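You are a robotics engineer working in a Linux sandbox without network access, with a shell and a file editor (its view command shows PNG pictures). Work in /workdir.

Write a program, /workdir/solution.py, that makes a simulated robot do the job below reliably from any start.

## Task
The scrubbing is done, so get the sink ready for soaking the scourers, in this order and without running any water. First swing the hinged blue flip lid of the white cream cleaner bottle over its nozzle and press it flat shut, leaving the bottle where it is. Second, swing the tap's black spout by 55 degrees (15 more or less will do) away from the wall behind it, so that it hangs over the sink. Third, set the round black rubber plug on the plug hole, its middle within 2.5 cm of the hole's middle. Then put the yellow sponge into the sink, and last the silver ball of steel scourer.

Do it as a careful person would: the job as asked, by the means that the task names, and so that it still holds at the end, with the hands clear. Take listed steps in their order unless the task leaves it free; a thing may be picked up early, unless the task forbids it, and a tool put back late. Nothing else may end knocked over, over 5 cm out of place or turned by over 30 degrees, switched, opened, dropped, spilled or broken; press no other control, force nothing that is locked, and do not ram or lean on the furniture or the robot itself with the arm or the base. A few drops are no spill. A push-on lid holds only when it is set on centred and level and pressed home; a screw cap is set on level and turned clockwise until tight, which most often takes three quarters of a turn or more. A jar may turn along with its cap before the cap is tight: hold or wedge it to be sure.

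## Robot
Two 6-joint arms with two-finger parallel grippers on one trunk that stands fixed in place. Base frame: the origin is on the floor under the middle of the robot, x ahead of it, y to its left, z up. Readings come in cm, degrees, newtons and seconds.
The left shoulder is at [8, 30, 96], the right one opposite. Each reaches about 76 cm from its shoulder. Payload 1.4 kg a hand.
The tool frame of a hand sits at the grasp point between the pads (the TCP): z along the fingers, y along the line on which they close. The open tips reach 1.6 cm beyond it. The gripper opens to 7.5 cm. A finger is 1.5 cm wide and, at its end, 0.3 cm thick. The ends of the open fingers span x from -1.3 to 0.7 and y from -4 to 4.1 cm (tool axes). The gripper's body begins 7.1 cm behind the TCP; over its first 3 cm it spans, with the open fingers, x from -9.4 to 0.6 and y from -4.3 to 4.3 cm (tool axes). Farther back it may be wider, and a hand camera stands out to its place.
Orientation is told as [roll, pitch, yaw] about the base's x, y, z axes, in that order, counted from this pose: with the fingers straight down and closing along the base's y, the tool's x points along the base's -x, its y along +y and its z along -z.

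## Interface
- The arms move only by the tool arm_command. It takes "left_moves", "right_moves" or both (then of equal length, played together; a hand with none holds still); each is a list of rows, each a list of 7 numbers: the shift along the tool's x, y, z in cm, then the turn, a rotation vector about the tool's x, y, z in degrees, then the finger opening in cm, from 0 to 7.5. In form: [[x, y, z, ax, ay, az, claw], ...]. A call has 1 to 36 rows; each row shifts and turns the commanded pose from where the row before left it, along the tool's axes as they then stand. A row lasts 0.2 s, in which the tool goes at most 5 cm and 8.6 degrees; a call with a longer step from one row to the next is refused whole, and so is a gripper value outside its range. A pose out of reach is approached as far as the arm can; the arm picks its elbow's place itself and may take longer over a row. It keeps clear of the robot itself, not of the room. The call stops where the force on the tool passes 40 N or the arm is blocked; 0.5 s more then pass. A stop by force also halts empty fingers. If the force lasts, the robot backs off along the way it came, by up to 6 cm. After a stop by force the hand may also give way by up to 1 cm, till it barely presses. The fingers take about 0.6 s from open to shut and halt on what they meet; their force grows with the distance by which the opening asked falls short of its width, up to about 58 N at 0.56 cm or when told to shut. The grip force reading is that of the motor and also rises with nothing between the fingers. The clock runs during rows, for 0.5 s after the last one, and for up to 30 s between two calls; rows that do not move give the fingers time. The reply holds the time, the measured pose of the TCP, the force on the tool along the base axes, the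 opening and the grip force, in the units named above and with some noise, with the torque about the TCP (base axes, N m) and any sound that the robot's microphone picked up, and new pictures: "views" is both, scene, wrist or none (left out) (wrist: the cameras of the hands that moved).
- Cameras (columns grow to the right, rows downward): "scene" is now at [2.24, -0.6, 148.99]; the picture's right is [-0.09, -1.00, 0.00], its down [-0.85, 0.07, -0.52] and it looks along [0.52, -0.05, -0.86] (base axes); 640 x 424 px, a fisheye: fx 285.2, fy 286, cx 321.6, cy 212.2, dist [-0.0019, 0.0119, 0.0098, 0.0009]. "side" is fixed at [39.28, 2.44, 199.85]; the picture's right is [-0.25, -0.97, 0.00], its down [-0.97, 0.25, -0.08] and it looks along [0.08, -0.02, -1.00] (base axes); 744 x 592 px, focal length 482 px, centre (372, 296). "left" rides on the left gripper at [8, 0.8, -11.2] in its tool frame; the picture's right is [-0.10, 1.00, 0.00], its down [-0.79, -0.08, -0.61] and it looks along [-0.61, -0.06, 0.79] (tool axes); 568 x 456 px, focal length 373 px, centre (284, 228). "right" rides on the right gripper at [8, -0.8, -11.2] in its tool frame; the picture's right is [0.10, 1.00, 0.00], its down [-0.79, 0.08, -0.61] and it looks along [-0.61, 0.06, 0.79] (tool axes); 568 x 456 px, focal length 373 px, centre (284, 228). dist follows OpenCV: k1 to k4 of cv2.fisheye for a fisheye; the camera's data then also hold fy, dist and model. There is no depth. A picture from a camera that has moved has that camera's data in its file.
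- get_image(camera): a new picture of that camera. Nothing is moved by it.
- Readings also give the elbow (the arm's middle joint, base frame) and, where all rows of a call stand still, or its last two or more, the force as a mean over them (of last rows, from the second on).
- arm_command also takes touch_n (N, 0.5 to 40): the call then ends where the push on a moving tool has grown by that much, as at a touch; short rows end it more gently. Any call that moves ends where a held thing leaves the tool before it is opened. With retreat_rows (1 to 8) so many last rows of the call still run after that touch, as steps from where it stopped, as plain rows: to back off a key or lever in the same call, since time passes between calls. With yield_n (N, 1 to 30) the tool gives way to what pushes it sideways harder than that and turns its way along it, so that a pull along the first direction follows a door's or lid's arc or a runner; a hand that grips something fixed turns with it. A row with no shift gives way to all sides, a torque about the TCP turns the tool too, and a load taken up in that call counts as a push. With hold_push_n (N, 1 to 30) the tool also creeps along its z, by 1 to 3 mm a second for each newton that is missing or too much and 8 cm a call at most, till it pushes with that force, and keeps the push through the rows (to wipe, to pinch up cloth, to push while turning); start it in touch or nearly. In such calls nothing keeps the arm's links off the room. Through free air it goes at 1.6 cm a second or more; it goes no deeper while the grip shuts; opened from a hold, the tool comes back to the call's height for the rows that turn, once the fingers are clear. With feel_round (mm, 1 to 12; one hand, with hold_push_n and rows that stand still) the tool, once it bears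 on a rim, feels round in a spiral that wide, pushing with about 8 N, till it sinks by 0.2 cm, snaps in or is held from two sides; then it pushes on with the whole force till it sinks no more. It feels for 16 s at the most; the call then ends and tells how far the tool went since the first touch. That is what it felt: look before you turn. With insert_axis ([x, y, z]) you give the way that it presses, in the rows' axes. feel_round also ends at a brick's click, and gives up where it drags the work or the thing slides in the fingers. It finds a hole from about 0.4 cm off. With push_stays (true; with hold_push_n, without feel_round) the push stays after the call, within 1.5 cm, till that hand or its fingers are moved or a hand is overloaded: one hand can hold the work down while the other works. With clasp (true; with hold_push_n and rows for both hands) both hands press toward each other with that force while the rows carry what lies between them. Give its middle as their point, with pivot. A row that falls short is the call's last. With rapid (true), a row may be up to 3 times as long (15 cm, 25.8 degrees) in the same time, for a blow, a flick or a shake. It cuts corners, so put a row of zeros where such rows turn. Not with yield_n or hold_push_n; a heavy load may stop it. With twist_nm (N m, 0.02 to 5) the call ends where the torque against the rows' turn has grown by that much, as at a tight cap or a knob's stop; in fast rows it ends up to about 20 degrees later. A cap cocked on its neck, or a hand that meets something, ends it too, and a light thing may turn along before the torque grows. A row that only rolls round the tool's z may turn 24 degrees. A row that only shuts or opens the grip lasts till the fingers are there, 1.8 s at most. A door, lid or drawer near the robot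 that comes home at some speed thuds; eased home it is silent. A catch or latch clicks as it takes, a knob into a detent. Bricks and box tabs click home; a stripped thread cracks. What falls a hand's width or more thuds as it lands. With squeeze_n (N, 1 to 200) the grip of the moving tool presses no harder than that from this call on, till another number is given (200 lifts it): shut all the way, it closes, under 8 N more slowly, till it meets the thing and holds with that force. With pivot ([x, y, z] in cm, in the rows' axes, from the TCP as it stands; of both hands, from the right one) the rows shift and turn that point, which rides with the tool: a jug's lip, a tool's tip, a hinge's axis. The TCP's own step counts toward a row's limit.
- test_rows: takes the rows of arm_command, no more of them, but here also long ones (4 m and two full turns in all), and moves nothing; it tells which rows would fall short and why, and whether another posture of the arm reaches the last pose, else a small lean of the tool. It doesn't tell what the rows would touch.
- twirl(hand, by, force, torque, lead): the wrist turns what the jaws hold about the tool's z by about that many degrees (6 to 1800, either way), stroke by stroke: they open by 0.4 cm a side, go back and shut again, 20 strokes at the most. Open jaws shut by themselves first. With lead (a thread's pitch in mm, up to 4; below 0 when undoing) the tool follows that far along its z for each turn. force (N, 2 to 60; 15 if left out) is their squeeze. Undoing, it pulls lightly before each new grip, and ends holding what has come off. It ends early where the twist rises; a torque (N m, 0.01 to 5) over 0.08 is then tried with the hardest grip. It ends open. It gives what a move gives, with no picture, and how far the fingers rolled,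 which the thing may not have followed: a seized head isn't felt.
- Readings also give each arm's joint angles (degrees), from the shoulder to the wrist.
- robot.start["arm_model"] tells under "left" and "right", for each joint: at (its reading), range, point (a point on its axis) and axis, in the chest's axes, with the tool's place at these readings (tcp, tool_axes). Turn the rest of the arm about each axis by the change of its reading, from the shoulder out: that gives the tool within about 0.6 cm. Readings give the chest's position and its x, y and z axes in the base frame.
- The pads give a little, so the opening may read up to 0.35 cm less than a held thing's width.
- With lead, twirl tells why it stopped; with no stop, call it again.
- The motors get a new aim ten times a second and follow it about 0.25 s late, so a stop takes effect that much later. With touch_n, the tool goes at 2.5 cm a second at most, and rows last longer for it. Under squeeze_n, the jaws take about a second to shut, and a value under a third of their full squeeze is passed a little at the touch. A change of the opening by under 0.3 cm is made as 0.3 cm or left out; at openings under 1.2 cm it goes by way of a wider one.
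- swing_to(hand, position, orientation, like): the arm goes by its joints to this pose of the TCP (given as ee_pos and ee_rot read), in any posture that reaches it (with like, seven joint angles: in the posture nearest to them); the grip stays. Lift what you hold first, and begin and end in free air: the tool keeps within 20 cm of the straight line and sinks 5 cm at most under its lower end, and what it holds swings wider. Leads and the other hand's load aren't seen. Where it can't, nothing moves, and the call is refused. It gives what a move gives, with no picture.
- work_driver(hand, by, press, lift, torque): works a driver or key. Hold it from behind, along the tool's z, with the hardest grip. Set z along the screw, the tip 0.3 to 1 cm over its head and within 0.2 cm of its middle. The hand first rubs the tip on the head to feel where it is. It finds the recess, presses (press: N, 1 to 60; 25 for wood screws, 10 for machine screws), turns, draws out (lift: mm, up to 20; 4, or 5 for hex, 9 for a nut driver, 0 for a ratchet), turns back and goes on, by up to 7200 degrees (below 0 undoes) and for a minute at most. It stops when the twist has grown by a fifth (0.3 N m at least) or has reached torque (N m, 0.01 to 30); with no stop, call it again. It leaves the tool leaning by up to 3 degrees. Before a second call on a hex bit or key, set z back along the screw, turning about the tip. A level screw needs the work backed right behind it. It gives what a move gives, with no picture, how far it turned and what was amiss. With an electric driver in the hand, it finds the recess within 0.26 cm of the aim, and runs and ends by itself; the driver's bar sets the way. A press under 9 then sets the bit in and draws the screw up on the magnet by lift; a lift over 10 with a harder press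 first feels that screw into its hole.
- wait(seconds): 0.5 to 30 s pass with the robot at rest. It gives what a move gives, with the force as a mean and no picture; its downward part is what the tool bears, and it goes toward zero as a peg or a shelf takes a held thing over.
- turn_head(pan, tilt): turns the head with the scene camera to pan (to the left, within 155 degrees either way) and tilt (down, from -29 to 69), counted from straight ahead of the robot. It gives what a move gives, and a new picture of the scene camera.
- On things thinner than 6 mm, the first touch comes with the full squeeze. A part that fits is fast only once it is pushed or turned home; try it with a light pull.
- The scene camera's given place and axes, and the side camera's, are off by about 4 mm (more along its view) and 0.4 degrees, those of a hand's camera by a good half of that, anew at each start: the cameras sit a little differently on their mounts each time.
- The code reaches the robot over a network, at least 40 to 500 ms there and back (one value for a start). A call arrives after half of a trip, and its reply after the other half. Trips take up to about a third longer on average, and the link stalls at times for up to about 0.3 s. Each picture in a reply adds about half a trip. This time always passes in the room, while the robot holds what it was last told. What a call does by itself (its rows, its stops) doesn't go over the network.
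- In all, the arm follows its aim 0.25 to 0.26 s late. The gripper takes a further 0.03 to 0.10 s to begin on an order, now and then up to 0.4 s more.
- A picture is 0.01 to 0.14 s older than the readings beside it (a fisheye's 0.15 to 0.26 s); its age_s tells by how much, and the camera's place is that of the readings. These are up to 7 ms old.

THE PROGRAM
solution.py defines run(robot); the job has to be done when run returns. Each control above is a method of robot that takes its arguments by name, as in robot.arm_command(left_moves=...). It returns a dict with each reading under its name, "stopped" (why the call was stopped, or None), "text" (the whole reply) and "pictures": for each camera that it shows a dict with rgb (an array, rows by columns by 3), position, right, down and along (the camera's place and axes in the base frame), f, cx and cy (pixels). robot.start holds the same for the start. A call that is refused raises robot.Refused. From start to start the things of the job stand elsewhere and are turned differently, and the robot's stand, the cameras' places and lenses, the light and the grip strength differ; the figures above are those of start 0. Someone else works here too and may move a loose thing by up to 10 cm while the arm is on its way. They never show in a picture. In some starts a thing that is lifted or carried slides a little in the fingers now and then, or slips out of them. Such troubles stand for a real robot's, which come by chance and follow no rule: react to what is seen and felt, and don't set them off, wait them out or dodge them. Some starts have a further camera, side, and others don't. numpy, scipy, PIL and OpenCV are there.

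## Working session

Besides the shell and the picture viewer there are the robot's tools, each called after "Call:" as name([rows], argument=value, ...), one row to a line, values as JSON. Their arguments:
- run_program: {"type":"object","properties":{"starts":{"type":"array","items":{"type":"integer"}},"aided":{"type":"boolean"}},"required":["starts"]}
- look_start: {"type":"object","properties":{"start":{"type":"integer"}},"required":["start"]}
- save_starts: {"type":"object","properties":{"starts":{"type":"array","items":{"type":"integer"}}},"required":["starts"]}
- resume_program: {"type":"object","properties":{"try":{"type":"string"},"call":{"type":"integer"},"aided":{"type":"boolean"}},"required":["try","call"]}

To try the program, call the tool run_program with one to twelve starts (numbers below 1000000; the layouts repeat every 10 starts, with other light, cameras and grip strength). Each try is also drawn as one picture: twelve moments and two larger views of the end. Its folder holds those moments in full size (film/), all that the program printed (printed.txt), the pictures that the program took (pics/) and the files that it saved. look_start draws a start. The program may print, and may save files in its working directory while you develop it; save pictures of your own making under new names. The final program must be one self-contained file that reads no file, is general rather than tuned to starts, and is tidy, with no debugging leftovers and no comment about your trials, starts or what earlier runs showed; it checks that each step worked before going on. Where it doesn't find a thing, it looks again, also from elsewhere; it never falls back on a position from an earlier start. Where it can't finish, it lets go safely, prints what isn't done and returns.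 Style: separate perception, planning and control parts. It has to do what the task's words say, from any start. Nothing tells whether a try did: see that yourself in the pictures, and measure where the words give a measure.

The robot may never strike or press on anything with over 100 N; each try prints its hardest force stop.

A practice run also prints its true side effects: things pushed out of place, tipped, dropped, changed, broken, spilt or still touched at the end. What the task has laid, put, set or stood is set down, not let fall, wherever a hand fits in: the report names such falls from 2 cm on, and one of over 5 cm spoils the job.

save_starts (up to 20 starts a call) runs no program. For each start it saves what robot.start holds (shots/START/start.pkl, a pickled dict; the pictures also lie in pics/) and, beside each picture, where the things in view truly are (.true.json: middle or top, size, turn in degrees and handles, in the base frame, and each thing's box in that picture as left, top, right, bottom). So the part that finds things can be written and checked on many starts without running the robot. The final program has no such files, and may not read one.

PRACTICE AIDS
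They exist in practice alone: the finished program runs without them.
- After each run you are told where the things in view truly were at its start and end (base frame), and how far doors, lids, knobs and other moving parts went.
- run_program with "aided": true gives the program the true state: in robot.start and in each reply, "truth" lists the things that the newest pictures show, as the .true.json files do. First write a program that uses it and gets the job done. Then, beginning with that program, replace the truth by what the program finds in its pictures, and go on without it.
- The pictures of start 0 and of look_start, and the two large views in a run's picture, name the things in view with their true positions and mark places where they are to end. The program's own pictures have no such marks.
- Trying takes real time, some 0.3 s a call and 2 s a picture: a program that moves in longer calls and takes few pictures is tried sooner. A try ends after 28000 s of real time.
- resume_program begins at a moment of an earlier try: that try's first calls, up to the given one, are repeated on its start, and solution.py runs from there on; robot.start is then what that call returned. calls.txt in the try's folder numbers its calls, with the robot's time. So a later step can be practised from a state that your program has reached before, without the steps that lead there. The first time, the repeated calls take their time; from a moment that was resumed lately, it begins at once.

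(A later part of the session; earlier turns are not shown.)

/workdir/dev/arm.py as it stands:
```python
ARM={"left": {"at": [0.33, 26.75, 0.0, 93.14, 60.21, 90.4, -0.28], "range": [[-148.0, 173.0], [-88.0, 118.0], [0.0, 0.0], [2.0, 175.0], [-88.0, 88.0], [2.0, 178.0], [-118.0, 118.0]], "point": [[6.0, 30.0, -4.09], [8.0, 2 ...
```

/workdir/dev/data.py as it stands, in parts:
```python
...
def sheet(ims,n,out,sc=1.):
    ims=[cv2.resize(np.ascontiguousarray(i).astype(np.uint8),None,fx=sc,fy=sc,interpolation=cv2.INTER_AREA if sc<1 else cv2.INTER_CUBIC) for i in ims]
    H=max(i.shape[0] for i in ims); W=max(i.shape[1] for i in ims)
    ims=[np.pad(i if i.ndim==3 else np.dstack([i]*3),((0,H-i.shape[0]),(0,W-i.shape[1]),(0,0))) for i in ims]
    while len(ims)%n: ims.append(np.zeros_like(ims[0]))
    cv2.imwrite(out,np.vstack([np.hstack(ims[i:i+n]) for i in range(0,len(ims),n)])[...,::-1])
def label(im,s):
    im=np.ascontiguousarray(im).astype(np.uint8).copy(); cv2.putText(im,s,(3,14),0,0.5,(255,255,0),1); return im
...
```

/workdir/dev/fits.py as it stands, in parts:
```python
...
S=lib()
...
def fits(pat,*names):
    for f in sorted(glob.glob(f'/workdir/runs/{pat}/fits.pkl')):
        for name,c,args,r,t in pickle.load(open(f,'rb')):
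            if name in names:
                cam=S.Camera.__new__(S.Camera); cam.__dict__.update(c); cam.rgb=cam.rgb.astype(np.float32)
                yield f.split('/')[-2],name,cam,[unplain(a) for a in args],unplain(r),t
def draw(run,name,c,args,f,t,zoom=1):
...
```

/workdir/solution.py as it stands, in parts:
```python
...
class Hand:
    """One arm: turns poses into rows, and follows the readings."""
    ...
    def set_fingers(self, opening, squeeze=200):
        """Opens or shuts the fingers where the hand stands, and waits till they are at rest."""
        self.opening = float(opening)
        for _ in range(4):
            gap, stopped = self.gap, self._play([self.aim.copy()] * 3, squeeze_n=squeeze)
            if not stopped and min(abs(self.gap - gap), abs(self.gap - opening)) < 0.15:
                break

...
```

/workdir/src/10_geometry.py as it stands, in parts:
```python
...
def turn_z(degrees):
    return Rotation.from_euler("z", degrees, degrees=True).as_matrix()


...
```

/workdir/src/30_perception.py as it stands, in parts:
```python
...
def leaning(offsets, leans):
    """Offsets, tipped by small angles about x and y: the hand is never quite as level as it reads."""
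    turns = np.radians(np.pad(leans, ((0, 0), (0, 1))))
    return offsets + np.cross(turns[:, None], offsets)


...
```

View /workdir/tmp/m.png

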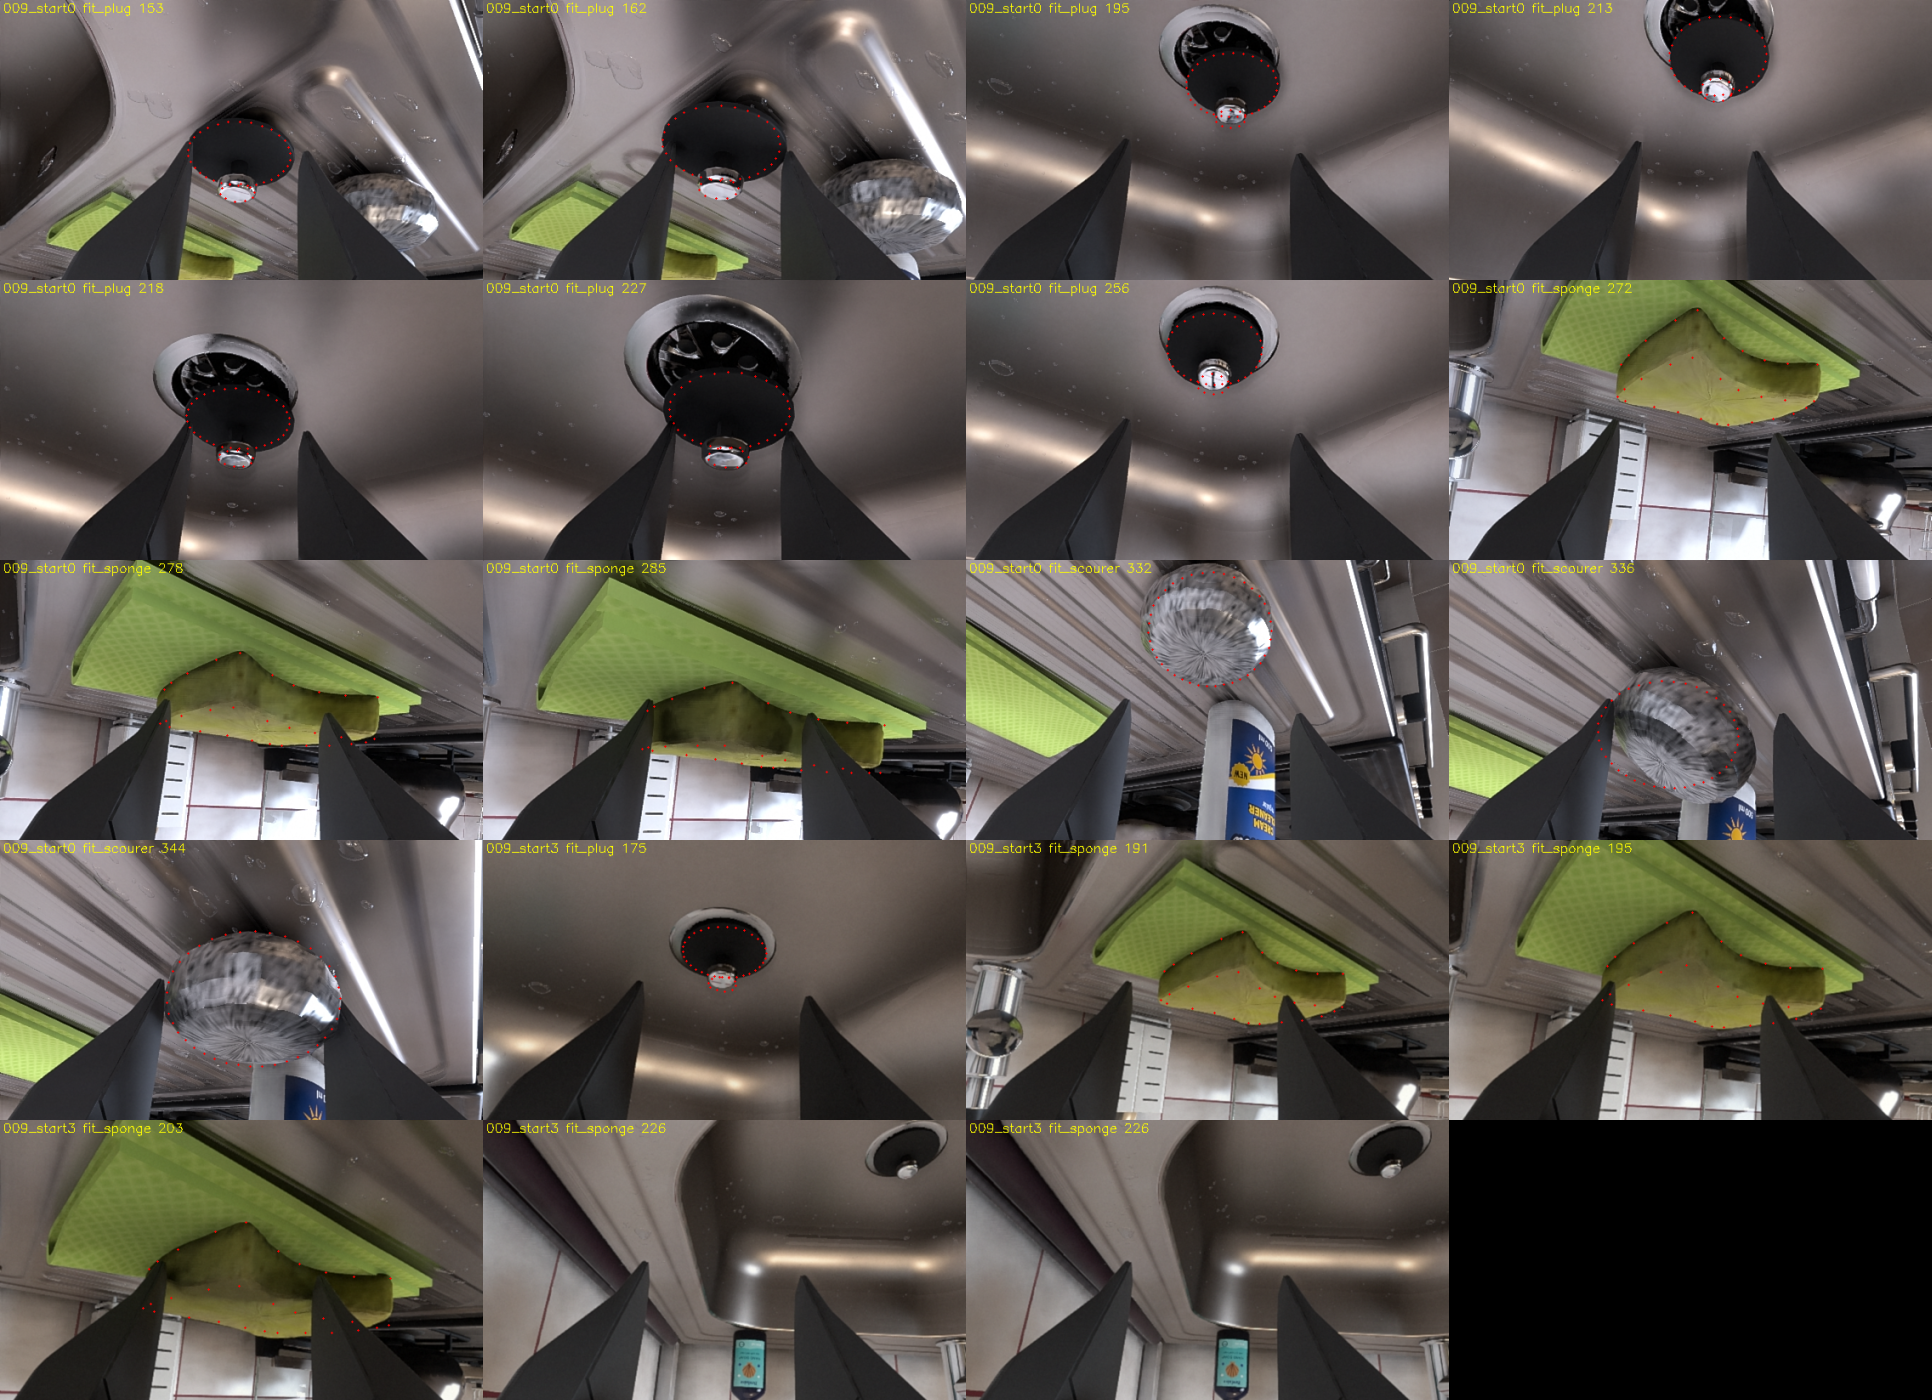

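```bash
cd /workdir && grep -n "" runs/009_start0/printed.txt | sed -n 72,100p | cut -c1-170; awk '$2>199 && $2<214' runs/009_start3/calls.txt; cat > dev/r1.py <<'E'


def run(robot):
    np.set_printoptions(precision=2, suppress=True)
    def show(tag):
        r = robot.get_image(camera='right')
        cv2.imwrite(f'v_{tag}.png', np.asarray(r['pictures']['right']['rgb'])[..., ::-1])
        print(tag, h.pose, h.lag, h.gap, G[0], [x for x in r['truth'] if 'sponge' == x['name']])
    robot.start['arm_model'] = robot.start.get('arm_model') or ARM
    h = Hand(robot, 'right'); h.opening = 7.0
    G = [0]; rd = h._read
    def read(reply): rd(reply); G[0] = reply['right_grasp_force']
    h._read = read
    h.aim[:3] += [-0.62, -0.48, -0.79]
    show('0')
    for i, g in enumerate((6, 5, 4, 3, 2.2, 1.5, 0.8)):
        h.set_fingers(g); show(f'{i + 1}')
E
cat src/*.py dev/arm.py dev/r1.py > solution.py
```

```text
72:[156] right [39.63 -0.62 91.04 40.7  22.8 ] lag [ 0.02  0.03 -0.31] gap 4.98 grip 0.0 F [-4.5, -4.2, -0.8]  
73:[158] right [39.36 -0.87 90.06 40.76 22.4 ] lag [ 0.03 -0.04 -0.55] gap 4.98 grip 0.0 F [1.6, 0.8, 1.2]  
74:[160] right [40.65  0.24 88.34 40.86 22.2 ] lag [ 0.42  0.22 -0.86] gap 4.98 grip 0.6 F [-5.4, -3.6, 1.9]  
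75:[161] right [40.94  0.44 88.31 40.86 22.1 ] lag [ 0.52  0.29 -1.15] gap 4.99 grip 0.4 F [-4.6, -3.4, 3.1]  
76:[162] right [40.97  0.46 88.27 40.86 22.  ] lag [ 0.59  0.33 -1.4 ] gap 4.99 grip 1.0 F [-7.6, -6.1, 4.6]  
77:  [162] fit_plug -> [42.19  1.03 85.41] yaw 0 q=[0.6, 0.49]
78:[166] right [41.82  1.15 88.59 40.96 24.4 ] lag [-0.26 -0.36 -1.72] gap 1.8 grip 20.5 F [0.0, -0.3, 4.9]  
79:[168] right [41.83  1.16 88.58 40.96 24.4 ] lag [-0.27 -0.37 -1.71] gap 1.8 grip 20.0 F [0.6, 0.6, 4.7]  
80:[171] right [41.27  0.65 91.26 41.06 21.5 ] lag [0.29 0.14 0.61] gap 1.8 grip 20.6 F [-0.7, -1.1, -1.9]  
81:  [171] plan_place -> (array([ 57.99, -22.95,  71.9 ]), 22.723460370201607, 25) q=[]
82:[178] right [ 56.86 -23.11  78.79  22.46  24.9 ] lag [ 0.16 -0.05 -0.27] gap 1.8 grip 20.0 F [-7.2, -1.2, 0.6]  
83:[180] right [ 57.24 -23.12  76.42  22.47  25.3 ] lag [-0.06 -0.08 -0.68] gap 1.8 grip 20.4 F [-0.1, -0.1, 1.0]  
84:[181] right [ 56.99 -23.19  75.89  22.51  25.2 ] lag [-0.03 -0.05 -0.55] gap 1.8 grip 20.7 F [0.2, 0.9, 0.7]  
85:[183] right [ 57.01 -23.14  74.92  22.47  25.3 ] lag [-0.02 -0.07 -1.15] gap 1.8 grip 21.2 F [-1.3, -0.7, 3.4]  
86:[185] right [ 57.38 -23.26  74.94  22.69  26.  ] lag [-0.39  0.05 -1.17] gap 4.99 grip 0.0 F [-1.4, -0.1, 3.2]  
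87:[188] right [ 54.16 -24.27  79.12  22.48  24.2 ] lag [0.49 0.08 0.89] gap 4.99 grip 0.0 F [-0.1, -0.3, -2.5]  
88:[190] right [ 54.22 -24.23  79.19  22.68  24.3 ] lag [0.43 0.04 0.82] gap 7.5 grip 0.1 F [-0.2, -0.4, -2.3]  
89:[193] right [ 53.75 -24.96  80.19  27.65  29.  ] lag [ 0.26 -0.08  0.5 ] gap 7.5 grip 0.2 F [7.4, 1.2, -1.1]  
90:[194] right [ 53.74 -25.01  80.29  27.64  28.9 ] lag [ 0.52 -0.11  0.91] gap 7.5 grip 0.1 F [-3.7, 0.9, -1.0]  
91:[195] right [ 54.22 -25.02  80.9   27.65  29.3 ] lag [ 0.31 -0.13  0.7 ] gap 7.5 grip 0.0 F [-0.8, -0.2, -1.3]  
92:  [195] fit_plug -> [ 57.12 -22.02  72.18] yaw 0 q=[0.73, 0.65]
93:Starting the step anew: the plug lies 1.6 cm beside the hole
94:[202] right [ 34.8  -34.01 107.66  -7.65  59.9 ] lag [-0.09 -0.03  0.34] gap 7.5 grip 0.0 F [0.0, 0.7, -2.7]  
95:  [202] find_plug -> [ 58.7  -22.06  72.3 ] yaw 0 q=[]
96:  [202] find_sponge -> [59.69  9.48 86.4 ] yaw -1 q=[0.94, 0.93]
97:  [202] find_scourer -> [38.05 10.57 86.  ] yaw 0 q=[]
98:  [202] plan_place -> (array([ 57.99, -22.95,  71.9 ]), 37.72346037020161, 25) q=[]
99:  [202] plan_transfer -> (Grasp(side='right', yaw=38.57145107415139, tilt=26, corner=0), True) q=[]
100:[207] right [ 34.8  -34.02 107.75  -7.72  60.  ] lag [-0.09 -0.02  0.25] gap 4.99 grip 0.1 F [-1.0, 0.0, -2.6]  
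98 200.8 s arm_command
99 202.4 s arm_command
100 203.2 s arm_command
101 203.3 s get_image
102 210.6 s arm_command
103 211.8 s arm_command
104 212.9 s arm_command
```

Call:
resume_program(try="runs/009_start3", call=100, aided=true)

```text
start 3: the program ran to its end; ended at 225 s after 20 calls; force stops 0; side effects: sponge is still touched; picture: runs/013_start3/film.png
truly, at the start (base frame, cm): cream cleaner flip lid middle [49.8, 16.5, 108.2], turned to 120.0 degrees (shut 0.0, open 150.0); tap spout middle [82.8, -22.4, 110.6], turned to 55.0 degrees (shut -100.0, open 60.0); sink plug middle [47.3, -2.0, 87.5], turned 106.0 degrees; plug hole top [61.5, -28.8, 71.8], turned -90.0 degrees; sponge middle [63.3, 3.6, 88.0]; sink top [63.8, -28.8, 72.4], turned -90.0 degrees; steel scourer middle [42.5, 4.5, 87.7]; oven knob middle [33.7, 32.5, 79.0], turned to 0.0 degrees (shut 0.0, open 240.0); small burner cap middle [50.5, 39.9, 86.4], turned -90.0 degrees; pan support middle [50.5, 39.9, 86.2], turned -90.0 degrees; cream cleaner middle [46.5, 16.5, 96.3], turned -90.0 degrees; sponge cloth middle [63.1, 2.6, 86.5], its own corners [[57.5, 11.7, 86.2], [56.9, -6.2, 86.2], [57.7, -6.0, 86.6], [58.3, 11.8, 86.6]], 53% lying open; pan support middle [76.0, 39.9, 86.2], turned -90.0 degrees; belly pot middle [76.0, 39.9, 92.7], turned -138.0 degrees; pot lid middle [76.0, 39.9, 99.5], turned -90.0 degrees; right sink cupboard door middle [37.3, -34.8, 46.4], turned to 0.0 degrees (shut 0.0, open 88.0)
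truly, at the end (base frame, cm): cream cleaner flip lid middle [46.5, 16.5, 107.0], turned to -0.0 degrees (shut 0.0, open 150.0); tap spout middle [74.3, -16.4, 110.6], turned to 0.2 degrees (shut -100.0, open 60.0); plug hole top [61.5, -28.8, 71.8], turned -90.0 degrees; sponge middle [65.8, 3.8, 88.1]; sink top [63.8, -28.8, 72.4], turned -90.0 degrees; steel scourer middle [42.5, 4.5, 87.7]; sponge cloth middle [65.5, 2.9, 86.5], its own corners [[59.7, 11.9, 86.2], [59.5, -6.0, 86.2], [60.3, -5.9, 86.6], [60.5, 12.0, 86.6]], 52% lying open; tap heat knob middle [79.7, -11.0, 92.6], turned to -0.0 degrees (shut 0.0, open 95.0); cream cleaner middle [46.6, 16.5, 96.3], turned -90.0 degrees; tap lever middle [79.9, -15.3, 96.1], turned to 0.0 degrees (shut 0.0, open 30.0); cutlery holder middle [89.1, 5.4, 92.7], turned -93.0 degrees; small burner cap middle [50.5, 39.9, 86.4], turned -90.0 degrees; fork middle [89.6, 2.9, 95.7], turned -22.0 degrees; pan support middle [50.5, 39.9, 86.2], turned -90.0 degrees; oven knob middle [33.7, 32.5, 79.0], turned to 0.0 degrees (shut 0.0, open 240.0); tablespoon middle [90.0, 6.9, 96.1], turned 2.0 degrees
truly, parts that move: cream cleaner flip lid turns from 0 (shut) to 150 (open) degrees: 120 at the start, -0 to 120 on the way, -0 at the end; tap spout turns from -100 (shut) to 60 (open) degrees: 55 at the start, 0.2 to 55 on the way, 0.2 at the end; oven knob turns from 0 (shut) to 240 (open) degrees: 0 at the start, 0 to 0 on the way, 0 at the end; right sink cupboard door turns from 0 (shut) to 88 (open) degrees: 0 at the start, 0 to 0 on the way, 0 at the end; back right ring knob turns from 0 (shut) to 160 (open) degrees: 0 at the start, 0 to 0 on the way, 0 at the end; front right ring knob turns from 0 (shut) to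 160 (open) degrees: 0 at the start, 0 to 0 on the way, 0 at the end; front left ring knob turns from 0 (shut) to 160 (open) degrees: 0 at the start, 0 to 0 on the way, 0 at the end; hand soap pump slides from 0 (shut) to 11 (open) mm: -0 at the start, -0 to -0 on the way, -0 at the end
0 [60.62  1.1  90.5  31.77 47.6 ] [-0.62 -0.48 -0.79] 6.99 0 [{'name': 'sponge', 'centre': [63.4, 3.8, 88.1], 'corners': [[68.0, -1.3, 87.5], [67.7, 8.8, 88.2], [58.0, 7.9, 88.0], [58.5, -1.1, 87.4]], 'top_z': 89.6}]
1 [60.59  1.05 90.46 31.77 47.6 ] [-0.59 -0.43 -0.75] 6.03 1.2 [{'name': 'sponge', 'centre': [63.4, 3.7, 88.1], 'corners': [[68.7, -0.5, 87.2], [67.5, 8.9, 88.3], [57.9, 7.6, 88.1], [58.4, -1.1, 87.4]], 'top_z': 89.7}]
2 [60.61  1.05 90.49 31.7  47.7 ] [-0.61 -0.43 -0.78] 5.03 1.6 [{'name': 'sponge', 'centre': [63.5, 4.1, 88.1], 'corners': [[67.8, -1.2, 87.6], [67.9, 9.0, 88.0], [58.2, 8.3, 88.1], [58.3, -0.5, 87.4]], 'top_z': 89.4}]
3 [60.66  1.08 90.5  31.7  47.9 ] [-0.66 -0.46 -0.79] 3.85 3.1 [{'name': 'sponge', 'centre': [63.4, 4.0, 88.1], 'corners': [[68.5, -0.6, 87.3], [67.7, 9.1, 87.9], [58.1, 7.9, 88.3], [58.3, -0.5, 87.5]], 'top_z': 89.3}]
4 [60.95  1.22 90.81 31.72 48.9 ] [ 0.    0.   -0.03] 2.92 3.7 [{'name': 'sponge', 'centre': [63.7, 4.1, 88.2], 'corners': [[68.7, -0.5, 87.8], [67.7, 9.4, 87.7], [58.2, 7.6, 87.7], [58.6, -0.5, 87.5]], 'top_z': 89.7}]
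5 [61.22  1.36 91.15 31.65 49.8 ] [-0.24 -0.15 -0.32] 2.04 6.2 [{'name': 'sponge', 'centre': [63.8, 4.2, 88.4], 'corners': [[68.8, -0.4, 88.4], [67.7, 9.6, 87.7], [58.3, 7.2, 88.5], [58.9, -0.4, 87.6]], 'top_z': 90.3}]
6 [61.73  1.58 91.8  31.66 51.6 ] [ 0.   -0.01 -0.02] 1.44 4.5 [{'name': 'sponge', 'centre': [64.8, 4.3, 88.8], 'corners': [[69.6, -0.4, 87.5], [69.0, 9.4, 89.1], [59.5, 7.5, 90.3], [59.5, 0.1, 87.5]], 'top_z': 92.0}]
7 [61.75  1.63 92.11 31.74 51.7 ] [0.   0.   0.01] 0.74 0.5 [{'name': 'sponge', 'centre': [65.8, 3.8, 88.1], 'corners': [[70.4, -1.3, 87.7], [69.9, 8.8, 87.7], [60.3, 8.0, 88.2], [60.8, -1.1, 87.4]], 'top_z': 89.2}]
```

```bash
cd /workdir && python - <<'E'
import sys; sys.path.insert(0,'dev')
from data import *
sheet([label(cv2.imread(f'runs/013_start3/v_{i}.png')[60:380,60:520,::-1],str(i)) for i in range(8)],4,'tmp/m.png')
E
```

```text
(no output)
```

View /workdir/tmp/m.png

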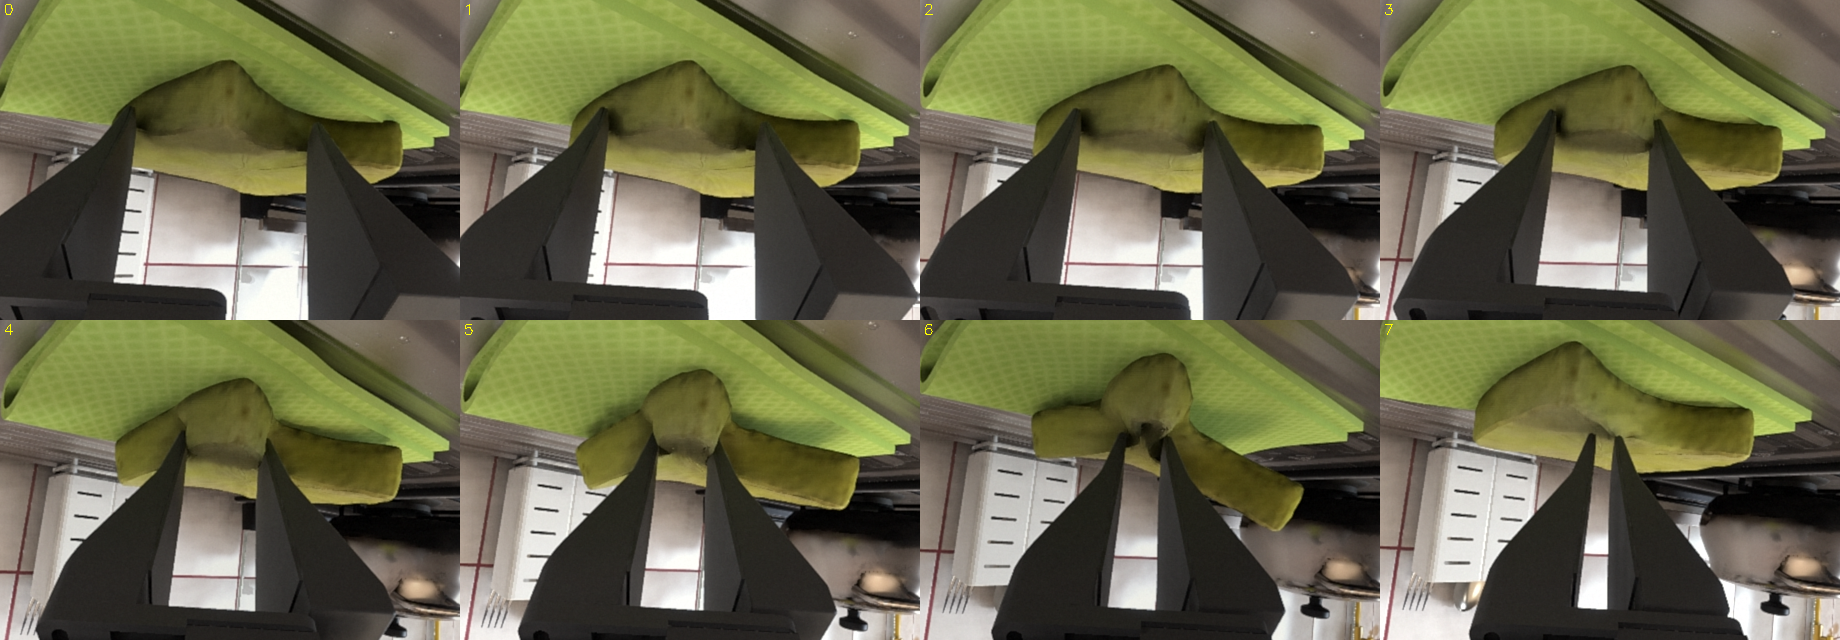

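```bash
cd /workdir && cat > dev/s1.py <<'E'
from fits import *
ims=[]
for x in fits('009*','fit_sponge'):
    run,name,c,args,f,t=x
    if f is None: continue
    off=S.turn_z(f.yaw)@[-4.8,-5.1,0]
    print(run,t,f.base,f.lean,'corner dz',(S.leaning(off[None],np.array([f.lean]))-off)[0,0])
    ims.append(label(draw(*x,zoom=2)[100:600,200:950],f'{run} {t}'))
sheet(ims,3,'tmp/m.png',0.85)
E
python dev/s1.py
```

```text
009_start0 272.5 [58.62  8.62 85.79] [0.34 3.4 ] corner dz [0.   0.   0.26]
009_start0 277.6 [58.9   8.45 85.97] [1.09 3.24] corner dz [0.   0.   0.17]
009_start0 285.1 [59.25  8.73 86.06] [1.57 3.2 ] corner dz [0.   0.   0.12]
009_start3 191.1 [63.79  5.19 88.46] [ 3.86 -1.61] corner dz [ 0.    0.   -0.48]
009_start3 194.8 [63.37  4.86 88.32] [ 3.05 -1.42] corner dz [ 0.    0.   -0.39]
009_start3 203.2 [63.48  4.74 88.42] [ 4.21 -2.62] corner dz [ 0.    0.   -0.59]
```

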